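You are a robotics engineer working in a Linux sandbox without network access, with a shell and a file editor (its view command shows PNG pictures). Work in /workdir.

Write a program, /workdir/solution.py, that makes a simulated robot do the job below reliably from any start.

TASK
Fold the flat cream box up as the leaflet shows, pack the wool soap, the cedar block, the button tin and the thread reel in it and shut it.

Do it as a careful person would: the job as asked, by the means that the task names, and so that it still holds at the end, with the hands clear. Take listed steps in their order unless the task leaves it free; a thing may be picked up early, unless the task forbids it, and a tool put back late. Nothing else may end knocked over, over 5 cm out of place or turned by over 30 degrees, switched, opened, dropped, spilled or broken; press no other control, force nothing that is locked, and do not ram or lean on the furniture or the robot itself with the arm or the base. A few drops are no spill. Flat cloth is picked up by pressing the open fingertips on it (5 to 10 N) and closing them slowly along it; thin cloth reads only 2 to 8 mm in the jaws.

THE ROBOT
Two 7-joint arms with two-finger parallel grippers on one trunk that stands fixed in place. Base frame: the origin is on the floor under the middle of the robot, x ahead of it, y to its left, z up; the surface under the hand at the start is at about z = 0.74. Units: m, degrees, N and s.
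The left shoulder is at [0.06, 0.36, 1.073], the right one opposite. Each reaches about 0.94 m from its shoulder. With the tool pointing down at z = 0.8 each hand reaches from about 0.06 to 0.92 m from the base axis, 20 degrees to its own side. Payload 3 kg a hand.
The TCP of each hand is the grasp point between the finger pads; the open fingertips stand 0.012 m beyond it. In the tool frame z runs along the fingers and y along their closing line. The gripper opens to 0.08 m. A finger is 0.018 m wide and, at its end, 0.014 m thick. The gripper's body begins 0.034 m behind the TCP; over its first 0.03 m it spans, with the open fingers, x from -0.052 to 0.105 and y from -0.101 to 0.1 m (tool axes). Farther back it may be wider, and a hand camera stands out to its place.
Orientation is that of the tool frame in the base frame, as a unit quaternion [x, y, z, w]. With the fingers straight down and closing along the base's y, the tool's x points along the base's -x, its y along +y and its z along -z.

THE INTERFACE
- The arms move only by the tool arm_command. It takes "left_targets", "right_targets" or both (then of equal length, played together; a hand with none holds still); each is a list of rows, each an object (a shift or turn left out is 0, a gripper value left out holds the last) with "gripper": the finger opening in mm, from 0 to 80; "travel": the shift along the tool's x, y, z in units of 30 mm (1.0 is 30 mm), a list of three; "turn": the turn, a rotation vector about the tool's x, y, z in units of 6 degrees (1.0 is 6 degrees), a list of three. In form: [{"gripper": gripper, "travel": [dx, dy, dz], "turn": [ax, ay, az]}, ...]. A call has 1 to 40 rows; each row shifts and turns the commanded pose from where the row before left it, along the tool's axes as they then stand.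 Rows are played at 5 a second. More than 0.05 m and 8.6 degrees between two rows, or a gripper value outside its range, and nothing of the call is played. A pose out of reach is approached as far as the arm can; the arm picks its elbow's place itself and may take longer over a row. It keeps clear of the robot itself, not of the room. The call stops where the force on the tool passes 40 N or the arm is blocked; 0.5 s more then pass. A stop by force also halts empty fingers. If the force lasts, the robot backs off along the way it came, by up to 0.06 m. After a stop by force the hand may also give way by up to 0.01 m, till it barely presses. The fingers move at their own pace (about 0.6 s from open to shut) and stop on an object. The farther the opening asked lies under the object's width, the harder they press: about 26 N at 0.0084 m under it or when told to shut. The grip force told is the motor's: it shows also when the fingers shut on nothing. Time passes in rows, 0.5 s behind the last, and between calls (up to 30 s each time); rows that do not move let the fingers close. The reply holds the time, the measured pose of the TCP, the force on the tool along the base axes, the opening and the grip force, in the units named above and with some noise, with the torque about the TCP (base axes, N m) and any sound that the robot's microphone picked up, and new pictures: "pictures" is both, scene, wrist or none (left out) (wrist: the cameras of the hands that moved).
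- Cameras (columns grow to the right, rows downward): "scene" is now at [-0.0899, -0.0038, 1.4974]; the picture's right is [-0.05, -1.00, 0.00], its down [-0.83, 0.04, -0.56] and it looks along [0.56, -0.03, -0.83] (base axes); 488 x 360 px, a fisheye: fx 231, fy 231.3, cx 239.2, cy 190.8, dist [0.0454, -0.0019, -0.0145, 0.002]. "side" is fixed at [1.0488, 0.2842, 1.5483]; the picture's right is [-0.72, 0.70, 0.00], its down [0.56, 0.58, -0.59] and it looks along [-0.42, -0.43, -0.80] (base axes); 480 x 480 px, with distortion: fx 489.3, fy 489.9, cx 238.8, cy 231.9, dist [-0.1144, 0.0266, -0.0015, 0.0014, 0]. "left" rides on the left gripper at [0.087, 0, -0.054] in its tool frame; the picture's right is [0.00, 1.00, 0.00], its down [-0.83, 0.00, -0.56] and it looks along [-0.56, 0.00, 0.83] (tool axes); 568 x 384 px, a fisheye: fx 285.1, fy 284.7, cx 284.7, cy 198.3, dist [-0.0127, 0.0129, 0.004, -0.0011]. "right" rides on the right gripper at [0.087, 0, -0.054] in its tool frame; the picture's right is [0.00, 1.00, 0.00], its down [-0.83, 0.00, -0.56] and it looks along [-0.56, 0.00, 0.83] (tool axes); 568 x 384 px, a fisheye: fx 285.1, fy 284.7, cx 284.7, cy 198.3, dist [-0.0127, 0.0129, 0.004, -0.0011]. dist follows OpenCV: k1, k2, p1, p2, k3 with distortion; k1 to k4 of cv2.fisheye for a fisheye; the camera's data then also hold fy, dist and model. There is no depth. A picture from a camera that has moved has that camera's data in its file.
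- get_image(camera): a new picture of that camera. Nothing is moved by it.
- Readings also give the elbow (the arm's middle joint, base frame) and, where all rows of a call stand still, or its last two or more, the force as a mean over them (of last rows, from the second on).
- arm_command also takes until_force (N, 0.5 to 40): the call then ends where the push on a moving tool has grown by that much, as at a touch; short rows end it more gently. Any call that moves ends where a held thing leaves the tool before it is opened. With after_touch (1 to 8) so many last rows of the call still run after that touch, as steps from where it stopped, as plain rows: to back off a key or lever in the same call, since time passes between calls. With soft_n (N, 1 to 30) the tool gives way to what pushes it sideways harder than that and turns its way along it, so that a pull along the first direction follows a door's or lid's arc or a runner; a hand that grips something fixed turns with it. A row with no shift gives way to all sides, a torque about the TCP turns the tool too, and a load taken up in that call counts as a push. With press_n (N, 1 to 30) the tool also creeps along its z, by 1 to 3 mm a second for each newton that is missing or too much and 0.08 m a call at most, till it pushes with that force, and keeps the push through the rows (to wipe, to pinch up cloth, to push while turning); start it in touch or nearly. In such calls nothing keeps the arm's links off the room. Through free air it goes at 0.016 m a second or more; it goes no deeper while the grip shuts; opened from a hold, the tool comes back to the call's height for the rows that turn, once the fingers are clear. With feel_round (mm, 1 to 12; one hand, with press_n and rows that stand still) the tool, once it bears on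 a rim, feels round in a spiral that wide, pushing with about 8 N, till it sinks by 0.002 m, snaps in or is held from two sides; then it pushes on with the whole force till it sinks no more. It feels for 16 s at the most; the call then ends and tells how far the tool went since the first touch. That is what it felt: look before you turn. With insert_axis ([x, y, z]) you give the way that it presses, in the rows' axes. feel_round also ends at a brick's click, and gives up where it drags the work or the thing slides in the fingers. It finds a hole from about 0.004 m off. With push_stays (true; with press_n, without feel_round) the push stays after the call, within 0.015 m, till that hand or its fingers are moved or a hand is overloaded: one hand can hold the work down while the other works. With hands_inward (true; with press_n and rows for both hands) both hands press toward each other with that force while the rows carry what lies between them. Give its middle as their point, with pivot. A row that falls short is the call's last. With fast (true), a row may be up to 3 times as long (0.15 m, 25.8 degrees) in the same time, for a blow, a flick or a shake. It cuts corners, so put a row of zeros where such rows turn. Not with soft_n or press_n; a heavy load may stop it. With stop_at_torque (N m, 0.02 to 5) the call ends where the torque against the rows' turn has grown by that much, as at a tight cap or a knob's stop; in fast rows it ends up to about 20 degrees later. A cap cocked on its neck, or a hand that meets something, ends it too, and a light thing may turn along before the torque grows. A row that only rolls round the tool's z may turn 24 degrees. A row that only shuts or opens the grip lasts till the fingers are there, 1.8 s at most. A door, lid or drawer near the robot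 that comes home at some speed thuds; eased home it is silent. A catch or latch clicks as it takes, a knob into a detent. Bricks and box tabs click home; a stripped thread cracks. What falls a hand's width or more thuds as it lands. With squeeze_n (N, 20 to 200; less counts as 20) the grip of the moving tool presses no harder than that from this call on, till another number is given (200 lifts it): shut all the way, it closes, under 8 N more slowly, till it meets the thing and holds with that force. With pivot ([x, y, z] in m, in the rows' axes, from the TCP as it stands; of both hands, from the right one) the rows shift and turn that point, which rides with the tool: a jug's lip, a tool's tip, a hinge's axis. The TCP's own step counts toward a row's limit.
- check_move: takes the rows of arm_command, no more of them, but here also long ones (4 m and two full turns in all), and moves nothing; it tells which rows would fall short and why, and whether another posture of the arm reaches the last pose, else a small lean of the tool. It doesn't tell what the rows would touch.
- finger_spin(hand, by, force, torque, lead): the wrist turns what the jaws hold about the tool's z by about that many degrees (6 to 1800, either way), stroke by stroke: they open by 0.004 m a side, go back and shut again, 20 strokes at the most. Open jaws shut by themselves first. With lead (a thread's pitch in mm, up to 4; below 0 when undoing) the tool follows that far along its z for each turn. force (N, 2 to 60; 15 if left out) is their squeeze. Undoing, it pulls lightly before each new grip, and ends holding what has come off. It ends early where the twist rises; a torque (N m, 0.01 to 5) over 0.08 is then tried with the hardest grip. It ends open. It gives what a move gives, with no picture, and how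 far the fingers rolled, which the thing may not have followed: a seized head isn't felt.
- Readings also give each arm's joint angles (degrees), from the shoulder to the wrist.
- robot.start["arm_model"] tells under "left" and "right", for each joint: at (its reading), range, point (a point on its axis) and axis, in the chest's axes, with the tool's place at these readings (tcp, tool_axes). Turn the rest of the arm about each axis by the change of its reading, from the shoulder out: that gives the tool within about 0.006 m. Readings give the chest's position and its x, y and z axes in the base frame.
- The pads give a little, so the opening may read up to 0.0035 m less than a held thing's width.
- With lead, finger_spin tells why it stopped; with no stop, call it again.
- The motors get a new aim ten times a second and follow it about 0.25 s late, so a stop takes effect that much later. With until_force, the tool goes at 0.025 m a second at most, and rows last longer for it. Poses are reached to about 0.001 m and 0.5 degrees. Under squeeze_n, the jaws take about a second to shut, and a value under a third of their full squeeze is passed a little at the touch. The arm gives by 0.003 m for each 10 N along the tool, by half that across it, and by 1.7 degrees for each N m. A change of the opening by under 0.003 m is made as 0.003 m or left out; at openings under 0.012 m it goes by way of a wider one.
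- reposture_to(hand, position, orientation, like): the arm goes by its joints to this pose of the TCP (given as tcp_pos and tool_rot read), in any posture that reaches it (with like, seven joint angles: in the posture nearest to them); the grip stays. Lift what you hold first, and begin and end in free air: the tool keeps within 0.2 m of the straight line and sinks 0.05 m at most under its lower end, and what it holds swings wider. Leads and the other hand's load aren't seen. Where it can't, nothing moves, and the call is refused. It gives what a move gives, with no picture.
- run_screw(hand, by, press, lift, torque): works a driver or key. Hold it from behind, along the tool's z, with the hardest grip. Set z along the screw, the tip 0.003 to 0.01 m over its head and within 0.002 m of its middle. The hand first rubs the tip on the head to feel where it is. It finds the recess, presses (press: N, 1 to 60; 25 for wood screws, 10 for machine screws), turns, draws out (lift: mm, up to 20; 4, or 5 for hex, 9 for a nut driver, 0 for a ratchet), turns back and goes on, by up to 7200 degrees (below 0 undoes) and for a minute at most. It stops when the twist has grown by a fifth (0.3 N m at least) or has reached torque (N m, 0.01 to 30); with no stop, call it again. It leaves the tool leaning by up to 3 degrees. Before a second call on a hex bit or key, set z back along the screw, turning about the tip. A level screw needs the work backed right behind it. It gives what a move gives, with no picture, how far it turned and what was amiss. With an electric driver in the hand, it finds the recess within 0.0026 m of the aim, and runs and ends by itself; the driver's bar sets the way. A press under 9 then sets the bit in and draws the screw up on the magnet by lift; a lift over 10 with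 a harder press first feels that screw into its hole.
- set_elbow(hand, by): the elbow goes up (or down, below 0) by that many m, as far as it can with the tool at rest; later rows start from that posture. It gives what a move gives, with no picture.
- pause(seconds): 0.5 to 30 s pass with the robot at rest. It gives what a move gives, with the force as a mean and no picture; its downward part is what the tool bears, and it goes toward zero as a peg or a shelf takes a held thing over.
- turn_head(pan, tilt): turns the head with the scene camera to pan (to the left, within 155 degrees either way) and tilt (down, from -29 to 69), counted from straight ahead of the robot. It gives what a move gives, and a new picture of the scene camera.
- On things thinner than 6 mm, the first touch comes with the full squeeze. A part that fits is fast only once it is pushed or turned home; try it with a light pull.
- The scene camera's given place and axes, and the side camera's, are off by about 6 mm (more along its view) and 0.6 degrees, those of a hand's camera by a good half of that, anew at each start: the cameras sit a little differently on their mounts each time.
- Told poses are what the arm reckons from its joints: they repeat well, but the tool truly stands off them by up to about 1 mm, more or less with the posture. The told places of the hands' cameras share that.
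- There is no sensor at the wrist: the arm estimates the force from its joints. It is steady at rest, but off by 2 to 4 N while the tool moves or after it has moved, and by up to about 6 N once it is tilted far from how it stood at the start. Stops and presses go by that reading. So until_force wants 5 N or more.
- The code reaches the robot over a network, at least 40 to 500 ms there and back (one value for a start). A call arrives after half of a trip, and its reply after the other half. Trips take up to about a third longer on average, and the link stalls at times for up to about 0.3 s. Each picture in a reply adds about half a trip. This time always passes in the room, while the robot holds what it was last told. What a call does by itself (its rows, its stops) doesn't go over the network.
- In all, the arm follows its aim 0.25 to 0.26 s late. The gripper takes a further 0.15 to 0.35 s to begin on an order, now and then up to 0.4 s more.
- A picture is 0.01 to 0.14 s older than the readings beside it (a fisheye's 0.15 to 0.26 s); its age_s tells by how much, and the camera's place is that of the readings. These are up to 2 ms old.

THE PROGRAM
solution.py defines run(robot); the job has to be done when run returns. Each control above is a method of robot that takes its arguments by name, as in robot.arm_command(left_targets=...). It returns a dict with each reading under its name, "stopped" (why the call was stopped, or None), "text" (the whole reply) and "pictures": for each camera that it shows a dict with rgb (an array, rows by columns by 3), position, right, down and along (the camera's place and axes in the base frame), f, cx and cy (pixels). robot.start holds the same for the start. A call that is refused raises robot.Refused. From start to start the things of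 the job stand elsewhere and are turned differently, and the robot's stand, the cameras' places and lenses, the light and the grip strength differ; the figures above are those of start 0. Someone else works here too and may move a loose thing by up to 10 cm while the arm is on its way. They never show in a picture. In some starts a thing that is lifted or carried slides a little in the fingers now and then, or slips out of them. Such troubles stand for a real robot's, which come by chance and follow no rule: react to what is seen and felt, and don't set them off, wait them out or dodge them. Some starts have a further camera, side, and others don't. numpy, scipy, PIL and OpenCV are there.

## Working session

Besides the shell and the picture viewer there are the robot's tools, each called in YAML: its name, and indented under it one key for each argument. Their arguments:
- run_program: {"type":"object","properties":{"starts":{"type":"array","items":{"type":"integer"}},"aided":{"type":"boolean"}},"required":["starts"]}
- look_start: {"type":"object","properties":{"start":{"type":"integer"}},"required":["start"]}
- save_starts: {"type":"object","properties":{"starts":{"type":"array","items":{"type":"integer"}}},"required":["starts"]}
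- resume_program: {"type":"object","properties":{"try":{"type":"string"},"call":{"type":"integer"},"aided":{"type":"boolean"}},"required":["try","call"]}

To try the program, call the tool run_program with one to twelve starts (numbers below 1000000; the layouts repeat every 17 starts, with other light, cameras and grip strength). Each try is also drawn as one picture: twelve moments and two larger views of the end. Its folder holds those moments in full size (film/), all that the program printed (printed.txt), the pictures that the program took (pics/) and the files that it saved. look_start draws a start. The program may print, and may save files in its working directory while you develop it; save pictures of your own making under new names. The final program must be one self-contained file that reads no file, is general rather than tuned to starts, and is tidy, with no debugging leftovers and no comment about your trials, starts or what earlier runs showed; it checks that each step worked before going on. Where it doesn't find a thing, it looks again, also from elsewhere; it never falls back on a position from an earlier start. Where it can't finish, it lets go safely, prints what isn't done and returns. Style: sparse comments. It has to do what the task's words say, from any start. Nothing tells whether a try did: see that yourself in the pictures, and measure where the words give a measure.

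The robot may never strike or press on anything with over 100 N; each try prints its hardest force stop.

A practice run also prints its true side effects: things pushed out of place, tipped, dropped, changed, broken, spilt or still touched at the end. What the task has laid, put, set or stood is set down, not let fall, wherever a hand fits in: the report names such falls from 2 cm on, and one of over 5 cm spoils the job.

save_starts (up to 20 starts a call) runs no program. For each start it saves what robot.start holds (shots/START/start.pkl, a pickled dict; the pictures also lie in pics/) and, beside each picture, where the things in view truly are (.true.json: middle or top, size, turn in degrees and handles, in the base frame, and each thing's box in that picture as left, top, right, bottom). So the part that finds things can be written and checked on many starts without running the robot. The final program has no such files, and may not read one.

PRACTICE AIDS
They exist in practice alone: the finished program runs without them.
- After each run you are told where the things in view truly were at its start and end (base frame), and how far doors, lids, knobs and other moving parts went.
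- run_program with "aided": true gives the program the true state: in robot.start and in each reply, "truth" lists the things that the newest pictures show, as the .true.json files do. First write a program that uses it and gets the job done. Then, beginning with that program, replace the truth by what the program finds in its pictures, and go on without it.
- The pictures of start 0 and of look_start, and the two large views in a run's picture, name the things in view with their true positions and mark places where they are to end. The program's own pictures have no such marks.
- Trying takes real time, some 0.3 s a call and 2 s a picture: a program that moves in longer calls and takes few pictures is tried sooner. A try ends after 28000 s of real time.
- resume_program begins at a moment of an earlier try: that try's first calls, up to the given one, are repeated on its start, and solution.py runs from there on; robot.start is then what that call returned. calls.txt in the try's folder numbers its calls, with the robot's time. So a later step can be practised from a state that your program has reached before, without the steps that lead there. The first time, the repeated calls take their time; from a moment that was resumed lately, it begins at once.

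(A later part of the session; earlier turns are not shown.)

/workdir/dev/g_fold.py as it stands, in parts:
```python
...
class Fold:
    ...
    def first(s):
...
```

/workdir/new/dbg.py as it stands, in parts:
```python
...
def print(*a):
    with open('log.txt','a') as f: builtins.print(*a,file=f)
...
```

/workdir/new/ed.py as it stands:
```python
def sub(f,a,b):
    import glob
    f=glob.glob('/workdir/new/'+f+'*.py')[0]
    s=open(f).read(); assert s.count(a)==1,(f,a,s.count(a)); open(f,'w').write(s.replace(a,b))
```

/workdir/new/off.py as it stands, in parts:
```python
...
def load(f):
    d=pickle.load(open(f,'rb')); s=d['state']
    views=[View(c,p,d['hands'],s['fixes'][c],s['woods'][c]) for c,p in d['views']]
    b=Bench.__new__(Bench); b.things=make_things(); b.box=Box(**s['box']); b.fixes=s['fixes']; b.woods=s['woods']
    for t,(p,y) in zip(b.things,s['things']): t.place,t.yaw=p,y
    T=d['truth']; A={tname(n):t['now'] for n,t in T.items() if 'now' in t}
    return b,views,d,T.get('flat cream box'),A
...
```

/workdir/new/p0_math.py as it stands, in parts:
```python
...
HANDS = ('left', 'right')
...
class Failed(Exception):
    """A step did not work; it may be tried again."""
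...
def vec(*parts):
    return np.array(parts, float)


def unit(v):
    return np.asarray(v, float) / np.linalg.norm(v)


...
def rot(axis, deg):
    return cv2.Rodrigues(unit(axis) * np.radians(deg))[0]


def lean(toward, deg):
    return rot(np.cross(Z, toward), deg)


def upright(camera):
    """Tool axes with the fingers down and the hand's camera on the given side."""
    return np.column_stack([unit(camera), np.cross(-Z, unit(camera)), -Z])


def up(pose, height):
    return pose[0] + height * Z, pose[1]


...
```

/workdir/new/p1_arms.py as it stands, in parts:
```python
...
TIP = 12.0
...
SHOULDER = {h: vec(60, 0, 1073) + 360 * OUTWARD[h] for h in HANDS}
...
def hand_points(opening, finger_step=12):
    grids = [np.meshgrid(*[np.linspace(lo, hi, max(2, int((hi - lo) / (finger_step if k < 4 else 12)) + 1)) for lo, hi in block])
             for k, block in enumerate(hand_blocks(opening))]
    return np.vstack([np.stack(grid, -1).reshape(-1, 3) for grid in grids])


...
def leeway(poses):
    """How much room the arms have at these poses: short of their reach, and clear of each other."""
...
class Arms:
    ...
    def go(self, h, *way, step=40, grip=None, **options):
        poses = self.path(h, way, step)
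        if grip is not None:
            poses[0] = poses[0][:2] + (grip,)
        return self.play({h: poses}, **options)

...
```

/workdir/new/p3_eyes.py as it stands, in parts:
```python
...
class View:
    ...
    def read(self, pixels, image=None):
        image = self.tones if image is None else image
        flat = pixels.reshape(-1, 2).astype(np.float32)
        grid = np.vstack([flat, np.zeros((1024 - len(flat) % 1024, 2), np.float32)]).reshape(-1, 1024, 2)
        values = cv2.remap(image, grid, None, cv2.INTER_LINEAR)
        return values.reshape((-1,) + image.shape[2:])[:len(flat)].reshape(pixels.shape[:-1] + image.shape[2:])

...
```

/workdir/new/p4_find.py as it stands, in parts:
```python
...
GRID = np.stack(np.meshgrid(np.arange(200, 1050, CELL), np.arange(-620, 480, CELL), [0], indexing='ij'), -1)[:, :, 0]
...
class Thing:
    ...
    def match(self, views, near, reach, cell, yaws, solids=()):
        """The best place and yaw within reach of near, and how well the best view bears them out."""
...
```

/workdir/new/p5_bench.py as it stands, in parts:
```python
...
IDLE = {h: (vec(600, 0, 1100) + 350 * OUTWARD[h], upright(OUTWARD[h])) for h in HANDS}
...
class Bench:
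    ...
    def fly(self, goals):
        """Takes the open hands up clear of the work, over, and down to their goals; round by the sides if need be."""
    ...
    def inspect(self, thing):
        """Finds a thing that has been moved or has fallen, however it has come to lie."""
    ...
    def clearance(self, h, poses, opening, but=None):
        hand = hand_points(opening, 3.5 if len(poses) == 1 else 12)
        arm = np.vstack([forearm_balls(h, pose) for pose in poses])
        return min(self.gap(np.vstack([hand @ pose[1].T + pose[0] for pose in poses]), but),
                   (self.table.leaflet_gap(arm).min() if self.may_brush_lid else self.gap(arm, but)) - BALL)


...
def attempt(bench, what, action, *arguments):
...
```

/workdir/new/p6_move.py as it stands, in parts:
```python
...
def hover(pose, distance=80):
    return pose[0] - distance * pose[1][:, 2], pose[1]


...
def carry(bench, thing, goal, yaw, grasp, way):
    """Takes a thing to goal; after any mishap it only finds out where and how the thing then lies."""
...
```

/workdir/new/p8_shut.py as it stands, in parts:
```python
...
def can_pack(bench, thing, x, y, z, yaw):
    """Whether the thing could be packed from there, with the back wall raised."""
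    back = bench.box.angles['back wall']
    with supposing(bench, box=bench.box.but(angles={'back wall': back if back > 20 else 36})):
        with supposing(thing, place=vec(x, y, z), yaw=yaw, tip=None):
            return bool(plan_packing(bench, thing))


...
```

View /workdir/runs/124_start117/film.png

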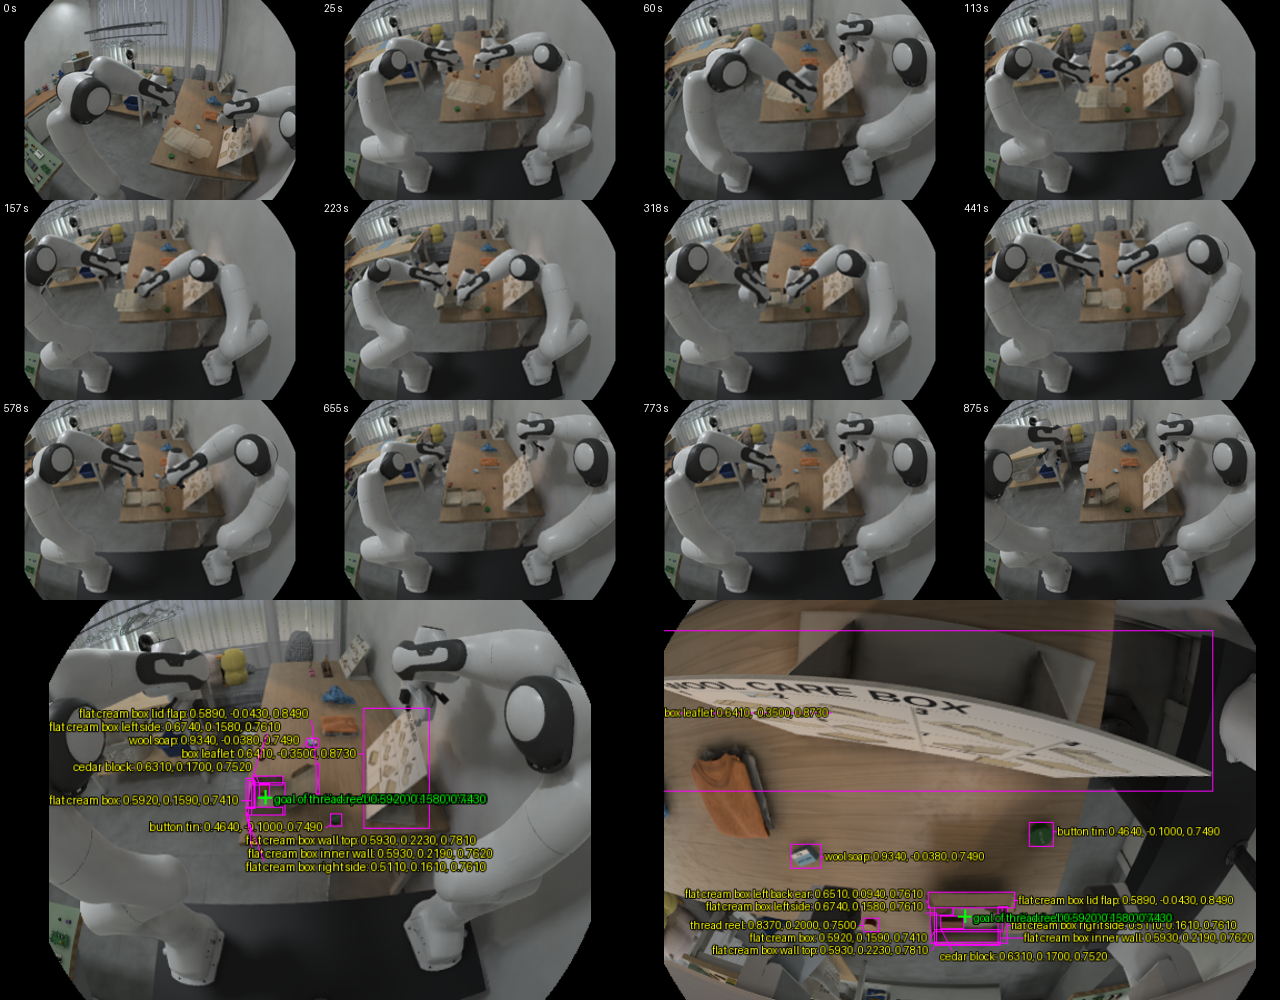

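```bash
cd /workdir/new; cat dbg.py; cat off.py; cat o8.py; cat extra.plain; head -c 1500 ../runs/124_start117/calls.txt
```

```text
import pickle, builtins, time, traceback, base64, os
np.set_printoptions(precision=1, suppress=True, linewidth=200)
def print(*a):
    with open('log.txt','a') as f: builtins.print(*a,file=f)
class Spy:
    def __init__(s,r): s.r=r; s.start=r.start; s.Refused=r.Refused; s.n=0; s.T={}; s.clock=0; s.fresh={}
    def __getattr__(s,k):
        def f(**a):
            try: rep=getattr(s.r,k)(**a)
            except s.Refused as e: print('   REFUSED',s.n,k,str(e)[:150]); raise
            if k in ('reposture_to','set_elbow'): builtins.print(s.n+1,'%.0f'%rep['clock'],k,a['hand'],rep[a['hand']+'_elbow'],rep[a['hand']+'_joint angles'],file=open('trace.txt','a'))
            s.n+=1; s.clock=rep.get('clock',s.clock)
            if k!='get_image' and k!='check_move': s.fresh={}
            for t in rep.get('truth') or []:
                o=s.T.get(t['name'])
                if o and 'cream box' not in t['name'] and t['name'] not in ('wool soap','cedar block','button tin','thread reel') and np.linalg.norm(vec(*t['centre'])-o['centre'])>0.0025: print('   MOVED',s.n,t['name'],o['centre'],t['centre'])
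            if rep.get('stopped') and 'until_force' in a: builtins.print(s.n,'TOUCH',rep['stopped'][:140],file=open('trace.txt','a'))
            for t in rep.get('truth') or []: s.T[t['name']]=t; s.fresh[t['name']]=t
            if rep.get('stopped') and ('until_force' not in a or 'held' in rep['stopped']): print('   STOP',s.n,rep['stopped'][:110])
            for l in rep['text'].split('\n'):
                if 'out of reach' in l and k!='set_elbow' or l.startswith('heard'): print('   NOTE',s.n,l[:160])
            return rep
        return f
def short(n): return n.replace('right ','R').replace('left ','L').replace('front ear','fe').replace('back ear','be').replace(' wall','')
def tname(n): return n[15:].replace('lid wing','wing').replace('lid flap','flap').replace('wall top','rim')
def state(b):
    d=dict(model=b.arms.model,focus=b.focus,fixes=b.fixes,woods=b.woods,box=vars(b.box),table=b.table and {k:(np.minimum(v,255).astype(np.uint8) if k=='free' else v) for k,v in vars(b.table).items()},things=[(t.place,t.yaw) for t in b.things],tips=[t.tip and tuple(t.tip) for t in b.things])
    return d
def restore(b,d):
    b.fixes,b.woods=d['fixes'],d['woods']; b.box=Box(**d['box']); b.table=Table.__new__(Table); vars(b.table).update(d['table'])
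    for t,(p,y) in zip(b.things,d['things']): t.place,t.yaw=p,y
    for t,k in zip(b.things,d.get('tips',[])): t.tip=k and Tip(*k)
def mark(b,tag):
    print('##',tag,'call',b.robot.n,'t',b.robot.clock,*(['table near %.0f left %.0f foot %.0f'%(b.table.near,b.table.left,b.table.foot(600))] if tag=='survey' else [])); pickle.dump(state(b),open('state_%d.pkl'%b.robot.n,'wb'))
_look=Bench.look; _measure=Bench.measure
def measure(s,views,guess,creases):
    box=_measure(s,views,guess,creases); T=s.robot.fresh; t=T.get('flat cream box')
    pickle.dump(dict(views=[(v.camera,v.picture) for v in views],hands=[s.arms.pose(h)+(s.arms.opening(h),) for h in HANDS],state=state(s),creases=creases,truth=T),open('look_%03d.pkl'%s.robot.n,'wb'))
    msg='  look %d ag=%.2f at %s %.1f'%(s.robot.n,agreement(views,box,s.solids()),box.origin,box.yaw)
    A={tname(n):t['now'] for n,t in T.items() if 'now' in t}
    if t: msg+=' err %s %.1f'%(box.origin[:2]-1000*vec(*t['centre'][:2]),wrap(box.yaw-t['yaw']))
    for n,a in box.angles.items():
        if n in creases or abs(a-A.get(n,a))>3.5: msg+=' %s=%.0f'%(short(n),a)+('(%.0f)'%A[n] if n in A else '')
    print(msg); return box
Bench.measure=measure
_carry=carry
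def carry(bench,thing,goal,yaw,grasp,way):
    p=thing.place.copy(); _carry(bench,thing,goal,yaw,grasp,way); t=bench.robot.fresh.get(thing.name)
    print('  carry',bench.robot.n,thing.name,grasp.hand,'turn',grasp.turn,'tilt',grasp.tilt,'lift %.0f'%(way[0][0][2]-757),len(way),p[:2],'->',goal[:2],'off',(thing.place-goal)[:2],'err',t and ((thing.place-1000*vec(*t['centre']))[:2],round(wrap(thing.yaw-t['yaw'],180)*(not thing.round)),t['tilt']))
_inspect=Bench.inspect
def inspect(s,thing):
    _inspect(s,thing); t=s.robot.T.get(thing.name)
    print('  INSPECT',s.robot.n,thing.name,s.box.local(thing.place)[:2].round(),'%.0f'%wrap(thing.yaw-s.box.yaw,180),thing.tip and vec(*thing.tip).round(),t and 'e%s z%.0f tilt %d'%((thing.place-1000*vec(*t['centre']))[:2].round(),1000*t['centre'][2]-740,t['tilt']))
    pickle.dump(state(s),open('state_%d.pkl'%s.robot.n,'wb'))
Bench.inspect=inspect
_ft=Thing.fit_tipped
def ft(t,views,near,solids):
    r=_ft(t,views,near,solids); b=BENCH[0]
    pickle.dump(dict(views=[(v.camera,v.picture,v.hands) for v in views],state=state(b),near=near,name=t.name,truth=b.robot.T.get(t.name),r=r[:2]),open('tip_%03d.pkl'%b.robot.n,'wb')); return r
Thing.fit_tipped=ft

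def drive(robot,stages,saved=None,n=0,first=None,last=None):
    r=Spy(robot)
    if saved:
        import zlib
        d=pickle.loads(zlib.decompress(base64.b64decode(saved))); r.n=n; r.start=dict(r.pause(seconds=0.5),arm_model=d['model'])
    b=BENCH[0]=Bench(r)
    if saved: restore(b,d); b.focus=d['focus']
    names=[f.__name__ for f in stages]
    try:
        for f in stages[names.index(first) if first else 0:names.index(last)+1 if last else None]:
            f(b); mark(b,f.__name__)
        if not last: b.fly(IDLE); print('ALL DONE')
    except Exception: print(traceback.format_exc().split("\n")[-2], [f.name for f in traceback.extract_tb(__import__("sys").exc_info()[2])])
    return b
_play=Arms.play; SPLIT=[0]; BENCH=[None]; PICS=[None]
def trace(a,paths,tag=''):
    b=BENCH[0]; import sys; f=sys._getframe(2); names=[]
    while f and len(names)<2:
        if f.f_code.co_name not in ('go','both','play','glide','<dictcomp>','<listcomp>'): names.append(f.f_code.co_name)
        f=f.f_back
    s='%d %.0f %s '%(a.robot.n,a.robot.clock,'<'.join(names))
    for h in HANDS:
        p,R=a.pose(h); F=a.force(h)@b.box.axes
        if h in paths: s+=' %s%s lag%s F%s g%.0f'%(h[0].upper(),b.box.local(p+R[:,2]*12),a.lag(h)@b.box.axes,F.round(),a.opening(h))
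        elif np.linalg.norm(F)>8: s+=' %s F%s'%(h[0],F.round())
        if np.linalg.norm(F)>9 and p[2]>850: print('   AIRFORCE',a.robot.n,names,h,p,a.force(h),a.reply[h+'_elbow'])
    s+=' o%.1f'%max(np.degrees(np.linalg.norm(cv2.Rodrigues(a.pose(h)[1].T@a.aim[h][1])[0])) for h in paths)+' l%.0f e%.0f'%(1000*a.reply['left_elbow'][1],1000*a.reply['right_elbow'][1])
    if PICS[0]:
        for c in PICS[0]: a.robot.get_image(camera=c)
        T=a.robot.fresh; t=T.get('flat cream box')
        if t: s+=' | %s %.0f'%(b.box.local(1000*vec(*t['centre']))[:2],wrap(t['yaw']-b.box.yaw))
        s+=' '+' '.join('%s=%.0f'%(short(tname(n)),t['now']) for n,t in sorted(T.items()) if 'now' in t and abs(t['now']-b.box.angles[tname(n)])>2.5)
    with open('trace.txt','a') as f: builtins.print(re.sub(r'\.(?=[ \]])','',re.sub(r'(?<=[ \[]) +','',s)).replace('-0 ','0 '),file=f)
def play(a,paths,carrying=False,**o):
    n=max(map(len,paths.values())); k=SPLIT[0] if SPLIT[0] and 'until_force' not in o and min(p[-1][0][2] for p in paths.values())<830 else n
    paths={h:p+[p[-1][:2]]*(n-len(p)) for h,p in paths.items()}
    for i in range(0,n,k):
        try: r=_play(a,{h:p[i:i+k] for h,p in paths.items()},carrying,**o)
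        finally: trace(a,paths)
    return r
Arms.play=play
import glob,pickle,sys
src=''.join(open(f).read() for f in sorted(glob.glob('/workdir/new/p[0-9]_*.py')))
exec(src)
np.set_printoptions(precision=1,suppress=True,linewidth=200)
def tname(n): return n[15:].replace('lid wing','wing').replace('lid flap','flap').replace('wall top','rim')
def load(f):
    d=pickle.load(open(f,'rb')); s=d['state']
    views=[View(c,p,d['hands'],s['fixes'][c],s['woods'][c]) for c,p in d['views']]
    b=Bench.__new__(Bench); b.things=make_things(); b.box=Box(**s['box']); b.fixes=s['fixes']; b.woods=s['woods']
    for t,(p,y) in zip(b.things,s['things']): t.place,t.yaw=p,y
    T=d['truth']; A={tname(n):t['now'] for n,t in T.items() if 'now' in t}
    return b,views,d,T.get('flat cream box'),A
def draw(views,box,name,scale=2):
    from PIL import Image
    out=[]
    for v in views:
        im=cv2.resize(v.picture['rgb'],None,fx=scale,fy=scale,interpolation=cv2.INTER_CUBIC)
        o=Outline(v,box,3); ag=o.agreement()
        for p,a in zip(v.project(o.points),ag): cv2.circle(im,tuple(int(round((c+0.5)*scale-0.5)) for c in p),1,(0,255,0) if a>0.5 else (255,0,0),-1)
        out.append(im[:, 110*scale:460*scale])
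    Image.fromarray(np.hstack(out)).save(name)
def picviews(run,lo,hi,fixes=None):
    import json
    from PIL import Image
    fixes=fixes or {c:np.zeros(6) for c in CAMERAS}; woods={c:np.zeros(3) for c in CAMERAS}; P=[]
    for f in sorted(glob.glob(f'/workdir/runs/{run}/pics/*.png')):
        n,c=f.split('/')[-1][:-4].split('_')
        if lo<=int(n)<=hi and c!='side':
            p=json.load(open(f[:-3]+'json')); p['rgb']=np.array(Image.open(f).convert('RGB')); P.append((int(n),c,p))
    def hand(p):
        R=vec(p['right'],p['down'],p['along']).T@vec((0,1,0),(-0.8264,0,-0.5631),CAMERA_AXIS); return 1000*vec(*p['position'])-R@CAMERA_PLACE,R,80
    return [View(c,p,[hand(min((q for q in P if q[1]==h),key=lambda q:abs(q[0]-n))[2]) for h in HANDS],fixes[c],woods[c]) for n,c,p in P],fixes
def loadstate(f):
    s=pickle.load(open(f,'rb')); s=s.get('state',s)
    b=Bench.__new__(Bench); b.things=make_things(); b.box=Box(**s['box']); b.fixes=s['fixes']; b.woods=s['woods']
    b.table=Table.__new__(Table); vars(b.table).update(s['table']); b.arms=Arms.__new__(Arms)
    for t,(p,y) in zip(b.things,s['things']): t.place,t.yaw=p,y
    for t,k in zip(b.things,s.get('tips',[])): t.tip=k and Tip(*k)
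    return b
exec(open('off.py').read())
import time, multiprocessing
def carry(bench,thing,goal,yaw,grasp,way):
    c=bench.clearance(grasp.hand,[grasp.pose(thing.place,thing.yaw)],grasp.opening,thing)
    thing.place,thing.yaw,thing.tip=goal,yaw*(not thing.round),None; LOG.append('%s %s%d/%d'%(thing.name[-4:],grasp.hand[0],grasp.turn,grasp.tilt)+(' >%d,%d'%tuple(goal[:2]))*(not is_packed(bench.box,thing))+(' c%d'%c)*int(c<8))
def one(f):
    global LOG
    b=loadstate(f); LOG=[]; t0=time.time()
    with supposing(b,box=b.box.but(angles={'back wall':0})):
        for t in b.things:
            try:
                if not can_pack(b,t,*t.place,t.yaw): bring_near(b,t)
            except Failed as e: LOG.append(str(e))
    LOG.append('||')
    for i in range(12):
        left=[t for t in b.things if not is_packed(b.box,t)]
        if not left: break
        try: pack_thing(b,next_thing(b,left))
        except Failed as e: LOG.append(str(e))
    return '%s %ds '%(f[8:19],time.time()-t0)+'; '.join(LOG)
for r in multiprocessing.Pool(3).imap(one,sys.argv[1:]): print(r)
STAGES=[s for _,s in STEPS]
1 1.6 s arm_command
2 3.1 s arm_command
3 4.5 s arm_command
4 6.2 s reposture_to
5 7.5 s turn_head
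6 7.6 s get_image
7 7.7 s get_image
8 7.8 s get_image
9 13.4 s arm_command
10 15.1 s arm_command
11 16.4 s arm_command
12 16.5 s get_image
13 16.6 s get_image
14 18.3 s arm_command
15 20.0 s arm_command
16 21.4 s arm_command
17 22.7 s arm_command
18 24.1 s arm_command
19 25.5 s arm_command
20 25.5 s get_image
21 25.6 s get_image
22 27.0 s arm_command
23 28.1 s arm_command
24 28.9 s arm_command
25 28.9 s get_image
26 29.0 s get_image
27 29.8 s arm_command
28 31.2 s arm_command
29 32.5 s arm_command
30 33.7 s arm_command
31 34.9 s arm_command
32 34.9 s get_image
33 35.0 s get_image
34 35.8 s arm_command
35 36.8 s arm_command
36 37.8 s arm_command
37 38.5 s arm_command
38 38.6 s get_image
39 38.7 s get_image
40 41.9 s arm_command
41 43.1 s arm_command
42 44.2 s arm_command
43 44.3 s get_image
44 45.7 s arm_command
45 48.1 s arm_command
46 49.8 s arm_command
47 50.9 s arm_command
48 53.9 s arm_command
49 55.7 s arm_command
50 56.8 s arm_command
51 58.6 s arm_command
52 59.8 s arm_command
53 59.8 s get_image
54 60.6 s arm_command
55 62.6 s arm_command
56 64.0 s arm_command
57 66.1 s arm_command
58 68.3 s arm_command
59 69.4 s arm_command
60 69.5 s get_image
61 70.9 s arm_command
62 73.3 s arm_command
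63 74.9 s arm_command
64 75.9 s arm_command
65 79.3 s arm_command
66 80.4 s arm_command
67 81.9 s arm_command
68 83.7 s arm_command
69 85.0 s arm_command
70 85.1 s get_image
71 85.9 s ar
```

```bash
cd /workdir/runs/124_start117; awk '$2>590 && $2<720' calls.txt | awk '{printf "%s:%s:%s ", $1,$2,substr($4,1,3)}'; echo; ls pics/*.png | sed 's/pics\///;s/.png//' | awk -F_ '$1>300 && $1<440' | tr '\n' ' '; grep -h "INSPECT" ../1[012]*/log.txt | wc -l
```

```text
362:590.6:arm 363:591.8:arm 364:593.4:set 365:593.5:get 366:595.0:arm 367:597.5:arm 368:599.1:arm 369:600.5:arm 370:602.2:arm 371:603.4:arm 372:604.5:arm 373:606.1:arm 374:607.4:arm 375:608.6:arm 376:609.8:arm 377:611.0:arm 378:612.7:rep 379:612.8:get 380:612.9:get 381:614.7:arm 382:615.9:arm 383:617.0:arm 384:618.8:rep 385:619.9:tur 386:620.0:get 387:620.1:get 388:620.1:get 389:627.1:arm 390:628.0:arm 391:628.7:arm 392:631.4:arm 393:632.9:arm 394:635.0:arm 395:635.1:get 396:636.5:arm 397:639.1:arm 398:641.0:arm 399:641.9:arm 400:644.1:arm 401:645.6:arm 402:646.8:arm 403:648.5:arm 404:649.7:arm 405:649.7:get 406:650.6:arm 407:655.4:arm 408:657.7:arm 409:660.0:arm 410:662.1:arm 411:662.2:get 412:663.6:arm 413:666.1:arm 414:667.8:arm 415:669.0:arm 416:673.5:arm 417:675.3:arm 418:676.5:arm 419:678.4:arm 420:679.5:arm 421:679.6:get 422:680.4:arm 423:681.9:arm 424:684.2:arm 425:686.3:arm 426:688.4:arm 427:690.0:rep 428:691.3:rep 429:691.4:get 430:691.4:get 431:693.1:arm 432:694.2:arm 433:695.2:arm 434:697.1:set 435:698.1:arm 436:698.9:arm 437:701.5:arm 438:702.8:arm 439:705.0:arm 440:706.3:arm 441:707.7:arm 442:708.9:arm 443:711.4:arm 444:713.4:arm 445:718.2:arm 
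318_left 319_right 324_left 325_right 349_left 350_right 375_left 376_right 404_left 405_right 412_right 427_left 428_right 433_scene 434_scene 435_left 436_right 111
```

```bash
cd /workdir/runs/124_start117; ls pics/*.png | sed 's/pics\///;s/.png//' | awk -F_ '$1>400 && $1<500' | tr '\n' ' '; awk '$1>345 && $1<367' calls.txt | tr '\n' ';'; python3 - <<'EOF'
from PIL import Image
import json
fs=['405_right','412_right','428_right','434_scene']
ims=[Image.open(f'pics/{f}.png').convert('RGB') for f in fs]
o=Image.new('RGB',(1136,768))
for k,i in enumerate(ims): o.paste(i,(568*(k%2),384*(k//2)))
o.save('/tmp/a.png')
for f in fs: d=json.load(open(f'pics/{f}.json')); print(f,d['position'],d['along'])
EOF
```

```text
404_left 405_right 412_right 427_left 428_right 433_scene 434_scene 435_left 436_right 443_left 453_left 460_left 470_left 479_left 480_right 346 563.4 s arm_command;347 566.0 s arm_command;348 569.2 s arm_command;349 570.3 s pause;350 573.0 s arm_command;351 574.5 s arm_command;352 576.3 s arm_command;353 577.9 s arm_command;354 579.6 s arm_command;355 581.0 s arm_command;356 582.1 s reposture_to;357 582.1 s get_image;358 582.2 s get_image;359 584.9 s arm_command;360 587.0 s arm_command;361 589.1 s arm_command;362 590.6 s arm_command;363 591.8 s arm_command;364 593.4 s set_elbow;365 593.5 s get_image;366 595.0 s arm_command;405_right [0.5879, -0.1789, 0.9772] [0.0013, 0.563, -0.8264]
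412_right [0.8339, -0.0541, 0.9164] [0.0578, 0.0332, -0.9977]
428_right [0.5887, -0.0693, 0.9778] [0.0046, 0.563, -0.8264]
434_scene [-0.0854, -0.0042, 1.503] [0.6156, -0.0325, -0.7874]
```

View /tmp/a.png

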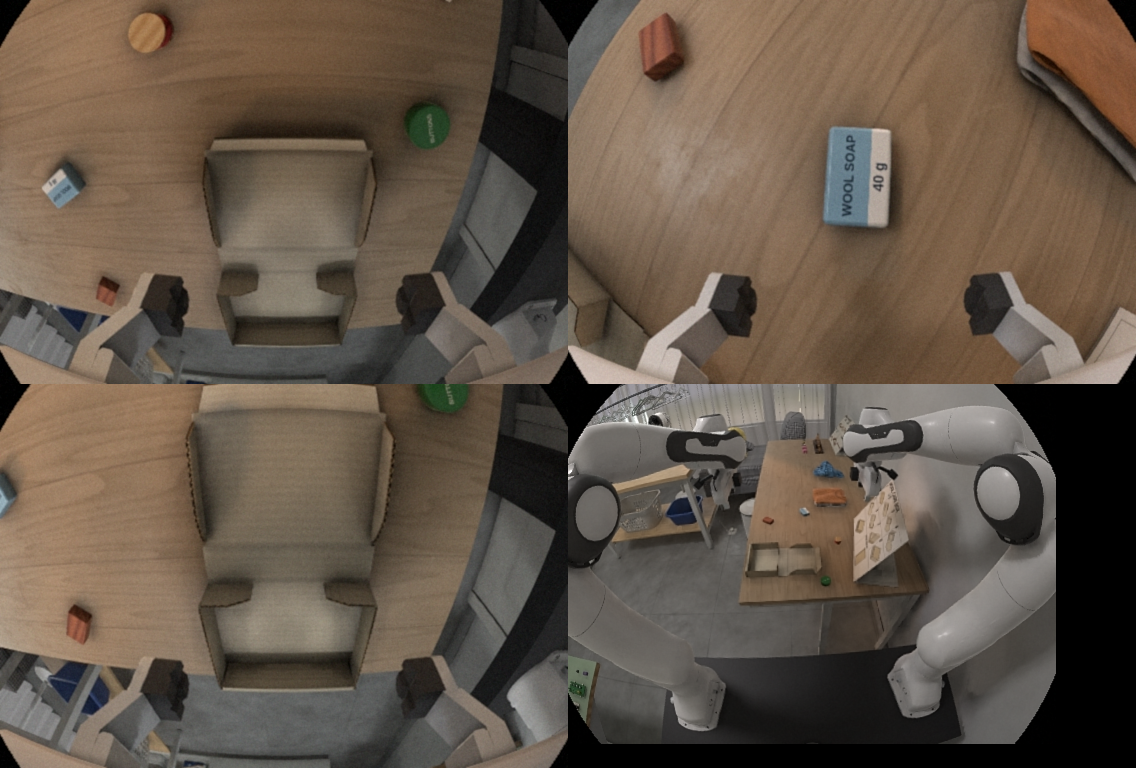

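```bash
cd /workdir/new; cat > o13.py <<'EOF'
exec(open('off.py').read())
import os
n=0
for d in sorted(glob.glob('/workdir/runs/*')):
    k=int(d.split('/')[-1].split('_')[0])
    if k<85: continue
    fs=sorted(glob.glob(d+'/look_*.pkl'))
    if len(fs)<10: continue
    n+=1
    L=open(d+'/log.txt').read().split('\n')
    for i,l in enumerate(L):
        m=re.match(r'\s*carry (\d+) (\w+ \w+) (\w+) turn (\S+) tilt (\S+) lift \S+ \d \[(.*?)\] -> \[(.*?)\] off \[(.*?)\]',l)
        if m:
            p,g,o=[vec(*map(float,m[j].split())) for j in (6,7,8)]
            if np.linalg.norm(o)>8 and 'held thing' not in ' '.join(L[max(0,i-7):i]):
                q=g+o; r=lambda p:min(np.linalg.norm(p-SHOULDER[h][:2]) for h in HANDS)
                print(d[14:],m[1],m[2][-5:],p.round(),(q-p).round(),'r %.0f->%.0f'%(r(p),r(q)),'empty'*('nothing' in ' '.join(L[max(0,i-7):i])))
print(n)
EOF
python3 o13.py
```

```text
091_start9 325  soap [ 773. -276.] [-16.  -6.] r 718->701 
099_start38 328  soap [ 816. -115.] [39. 44.] r 795->846 
100_start18 45  reel [ 421. -133.] [-48. -29.] r 426->371 empty
100_start18 276  soap [834. -45.] [-4. 10.] r 836->836 
100_start18 294  soap [830. -35.] [6. 6.] r 836->844 
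100_start18 317  soap [836. -29.] [6. 2.] r 844->850 
100_start18 334  soap [842. -27.] [-128.  190.] r 850->683 
100_start20 291  soap [824.  -6.] [ 4. 14.] r 842->845 
100_start20 308  soap [828.   8.] [-90.  55.] r 845->740 
100_start22 309  soap [756. 112.] [-209.  -62.] r 739->577 
103_start41 323 block [811. 105.] [-170.   28.] r 793->624 
103_start41 330 block [641. 133.] [-26. -31.] r 624->612 
107_start28 30 n tin [406. -88.] [ 1. -1.] r 440->440 
107_start30 488  soap [796. -24.] [0. 0.] r 809->809 
107_start30 495  soap [796. -24.] [ 71. -40.] r 809->860 
110_start41 317  soap [745. 189.] [-119.  -36.] r 706->602 
110_start41 405 block [811. 105.] [-71. -18.] r 793->733 
110_start41 453 n tin [380. 187.] [140. -57.] r 364->514 
110_start41 483 n tin [520. 130.] [ 1. -0.] r 514->515 
110_start41 558  reel [384. -24.] [124.  80.] r 467->542 
110_start41 578  reel [508.  56.] [3. 1.] r 542->544 empty
110_start41 598  reel [512.  57.] [-0. -3.] r 544->545 empty
110_start41 618  reel [511.  54.] [-9.  2.] r 545->537 empty
110_start41 638  reel [502.  56.] [ 4. -6.] r 537->544 empty
111_start41 317  soap [747. 188.] [-138.  -40.] r 708->589 
111_start41 332  soap [609. 148.] [-0. -0.] r 589->589 
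111_start41 347  soap [609. 148.] [-1.  0.] r 589->588 
111_start41 362  soap [608. 148.] [ 1. -0.] r 588->589 
111_start41 377  soap [609. 147.] [0. 0.] r 589->589 
111_start41 392  soap [609. 148.] [ 0. -0.] r 589->589 
111_start41 407  soap [609. 147.] [-0.  0.] r 589->589 
111_start41 422  soap [609. 147.] [-0.  0.] r 589->589 
111_start41 437  soap [609. 147.] [ 0. -0.] r 589->589 
111_start41 452  soap [609. 147.] [0. 0.] r 589->589 
111_start41 467  soap [610. 147.] [-0.  0.] r 589->589 
111_start41 482  soap [609. 148.] [-0. -0.] r 589->589 
111_start41 497  soap [609. 147.] [-1.  0.] r 589->588 
111_start41 512  soap [608. 147.] [1. 0.] r 588->589 
111_start41 527  soap [609. 147.] [0. 0.] r 589->589 
111_start41 542  soap [609. 148.] [-1. -0.] r 589->588 
111_start41 557  soap [608. 148.] [ 0. -0.] r 588->588 
111_start41 572  soap [608. 147.] [-0.  0.] r 588->588 
111_start41 587  soap [608. 147.] [1. 0.] r 588->589 
111_start41 602  soap [609. 148.] [-0. -0.] r 589->589 
111_start41 617  soap [609. 148.] [-0. -0.] r 589->588 
111_start41 632  soap [609. 147.] [1. 0.] r 588->589 
111_start41 647  soap [609. 147.] [-0.  0.] r 589->589 
112_start41 317  soap [743. 187.] [-132.  -40.] r 705->591 
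112_start41 353 block [811. 105.] [-116.  -19.] r 793->691 
112_start41 376 block [695.  86.] [ 50. 126.] r 691->700 
112_start41 436 n tin [380. 187.] [152. -87.] r 364->539 
113_start41 317  soap [745. 189.] [-134.  -41.] r 706->590 
113_start41 349  soap [611. 148.] [-65. -21.] r 590->539 
113_start41 392 block [811. 105.] [-195.   -5.] r 793->614 
113_start41 415 block [616. 100.] [76. 53.] r 614->665 
113_start41 474 n tin [380. 187.] [ 85. -51.] r 364->462 
114_start43 39 n tin [404. -61.] [-0. 88.] r 456->478 empty
114_start55 338  soap [ 812. -119.] [ 61. -48.] r 790->836 empty
115_start72 81 n tin [451. 202.] [-18. -54.] r 422->429 empty
118_start59 346  soap [824. -62.] [-71. -37.] r 820->741 empty
118_start59 389  soap [735.  44.] [-204.   41.] r 745->545 empty
118_start66 417  soap [849. -43.] [2. 0.] r 850->853 
118_start66 449  soap [851. -42.] [0. 0.] r 853->853 
118_start66 481  soap [852. -42.] [-0. -0.] r 853->853 
118_start66 628  reel [759. -85.] [1. 3.] r 751->753 
118_start66 661  reel [760. -82.] [-1.  1.] r 753->752 
118_start66 696  reel [759. -82.] [ 0. -0.] r 752->753 
118_start66 729  reel [760. -82.] [-0.  1.] r 753->753 
118_start66 764  reel [759. -82.] [-0. -0.] r 753->752 
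118_start66 791  reel [758. -82.] [ 1. -0.] r 752->753 
118_start66 824  reel [759. -82.] [0. 0.] r 753->753 
118_start66 859  reel [760. -82.] [-0. -0.] r 753->753 
118_start66 892  reel [760. -82.] [-0.  0.] r 753->753 
118_start66 927  reel [759. -82.] [ 0. -0.] r 753->753 
118_start66 960  reel [760. -82.] [-0.  0.] r 753->753 
118_start66 995  reel [759. -82.] [1. 0.] r 753->753 
118_start66 1028  reel [760. -82.] [-0. -0.] r 753->753 
118_start66 1063  reel [760. -82.] [-1.  0.] r 753->752 
118_start66 1098  reel [758. -81.] [ 1. -1.] r 752->753 
118_start66 1133  reel [760. -82.] [-1.  0.] r 753->753 
118_start73 63  reel [403.  69.] [57. 24.] r 450->481 empty
120_start67 61  soap [738. 134.] [ 16. -51.] r 715->747 empty
120_start70 454  soap [769. 111.] [-212.   17.] r 751->548 
120_start70 529 n tin [ 381. -115.] [ 74. -59.] r 404->436 empty
122_start60 452 n tin [379. -65.] [66. 48.] r 435->516 empty
122_start61 554 n tin [379. -45.] [24. 54.] r 448->491 
122_start63 349  soap [ 864. -111.] [ 6. 68.] r 842->870 
122_start65 417 n tin [379.  -4.] [ 16. -59.] r 478->449 
123_start74 62 n tin [392.  31.] [ 77. -50.] r 467->533 empty
123_start78 389  soap [ 853. -109.] [ 33. -64.] r 832->847 
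123_start80 410  soap [739.  56.] [  7. -83.] r 744->762 empty
66
```

```bash
cd /workdir/new; cat > o14.py <<'EOF'
exec(open('off.py').read())
for tilt in (35,42,50,55,60):
    row=[]
    for turn in (0,14,21,28,35,45):
        camera=rot(Z,turn)@X; R=lean(camera,-tilt)@upright(camera); tip=vec(-8,46*np.sign(R[0,1])*(turn!=0),TIP)
        r=max(r for r in np.arange(800,960,0.5) if leeway({'right':(vec(60+r,-360,759)-R@tip,R)})>0)
        low=(hand_points(80)@R.T-R@tip)[hand_points(80)[:,2]<-33,2].min()
        row.append('%.0f(%.0f)'%(r,low))
    print(tilt,row)
s=pickle.load(open(sorted(glob.glob('/workdir/runs/123_start80/state_*.pkl'))[0],'rb'))
m=s['model']['right']
for k in m: print(k,np.array2string(np.array(m[k]),precision=4).replace('\n',''))
EOF
python3 o14.py
```

```text
35 ['880(21)', '888(21)', '892(21)', '894(21)', '894(21)', '890(21)']
42 ['888(13)', '896(13)', '900(13)', '902(13)', '902(13)', '898(13)']
50 ['891(3)', '902(3)', '906(3)', '909(3)', '910(3)', '904(3)']
55 ['890(-3)', '902(-3)', '908(-3)', '912(-3)', '912(-3)', '908(-3)']
60 ['886(-10)', '900(-10)', '908(-10)', '913(-10)', '914(-10)', '909(-10)']
at [ -0.42 -17.1    4.77 146.23   1.82  50.81   2.99]
range [[-164.  164.] [ -99.   99.] [-164.  164.] [   6.  174.] [-164.  164.] [ -33.  179.] [-209.  119.]]
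point [[ 0.06   -0.36    0.    ] [ 0.06   -0.36    0.    ] [-0.0329 -0.3593  0.302 ] [ 0.0457 -0.353   0.3262] [ 0.3949 -0.3322  0.1475] [ 0.3949 -0.3322  0.1475] [ 0.4828 -0.3276  0.0406]]
axis [[ 0.      0.      1.    ] [ 0.0074  1.      0.    ] [-0.294   0.0022  0.9558] [-0.0721  0.9971 -0.0244] [ 0.7741  0.0405 -0.6317] [-0.0521  0.9986  0.0001] [ 0.0002  0.0001 -1.    ]]
slides [False False False False False False False]
tcp [ 0.4828 -0.3276 -0.0594]
tool_axes [[-1.      0.     -0.0002] [ 0.      1.      0.0001] [ 0.0002  0.0001 -1.    ]]
```

```bash
cd /workdir/new; python3 - <<'EOF'
from ed import sub
sub('p6','''def zone(box, half_width, low, high):''','''def drag_options(bench, thing):
    """Hand, pose with one open fingertip on the thing's top, and the way to that hand's shoulder; the easiest first."""
    axes = rot(Z, thing.yaw)
    for (inset, tilt, room), turn, h in itertools.product(DRAGS, (-28, 28), HANDS):
        back = unit((SHOULDER[h] - thing.place) * (1, 1, 0))
        spot = axes @ (np.clip(back @ axes * (1 if thing.round else 3), -1, 1) * (thing.size / 2 - inset)) + thing.size * Z
        camera = rot(Z, turn) @ -back
        R = lean(camera, tilt) @ upright(camera)
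        pose = thing.place + spot - R @ vec(-8, -46 * np.sign(R[:, 1] @ back), TIP), R
        if leeway({h: pose}) > room and bench.clearance(h, [pose, hover(pose), (pose[0] + DRAG * back, R)], 80, thing) > 5:
            yield h, pose, back


def drag(bench, thing, h, pose, back):
    """Draws a thing that lies beyond every grasp nearer under a fingertip."""
    arms, end = bench.arms, (pose[0] + DRAG * back, pose[1])
    bench.fly({**IDLE, h: up(end, 60)})
    with contextlib.suppress(OutOfReach):
        arms.go(h, up(pose, 14), up(pose, 14), step=8)
    with contextlib.suppress(OutOfReach):
        arms.go(h, up(pose, -3), up(pose, -3), step=3)
    arms.go(h, up(end, -3), step=5)
    arms.go(h, up(end, 15), up(hover(end), 15), step=10)
    thing.place, thing.stations = thing.place + DRAG * back, []
    bench.inspect(thing)


def zone(box, half_width, low, high):''')
sub('p6','''WORK_ZONES = ((163, -135, 230), (90, -235, 385))
''','''WORK_ZONES = ((163, -135, 230), (90, -235, 385))
DRAG, DRAGS = 85, ((16, -35, 12), (13, -42, 5), (11, -46, 0), (9, -47, -8))
''')
sub('p6','''    if not plan:
        raise Failed('there is no way to move the ' + thing.name)
    carry(bench, thing, *plan)
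''','''    if plan:
        return carry(bench, thing, *plan)
    plan = stretch(thing.place) > 850 and next(drag_options(bench, thing), None)
    if not plan:
        raise Failed('there is no way to move the ' + thing.name)
    drag(bench, thing, *plan)
''')
sub('p6','''    free &= np.minimum(*[np.linalg.norm(xy - SHOULDER[h][:2], axis=2) for h in HANDS]) < 830
''','''    free &= stretch(GRID) < 830
''')
sub('p1','''def bearing(h, R):''','''def stretch(places):
    """The level distance from the nearer shoulder."""
    return np.minimum(*[np.linalg.norm((places - SHOULDER[h])[..., :2], axis=-1) for h in HANDS])


def bearing(h, R):''')
sub('p8','''        while len(thing.stations) < 2 and not can_pack(bench, thing, *thing.place, thing.yaw):
            attempt(bench, 'fetching the ' + thing.name, bring_near, bench, thing)
''','''        for _ in range(6):
            if len(thing.stations) > 2 or can_pack(bench, thing, *thing.place, thing.yaw):
                break
            attempt(bench, 'fetching the ' + thing.name, bring_near, bench, thing)
''')
EOF
./bld fetch
```

```text
(no output)
```

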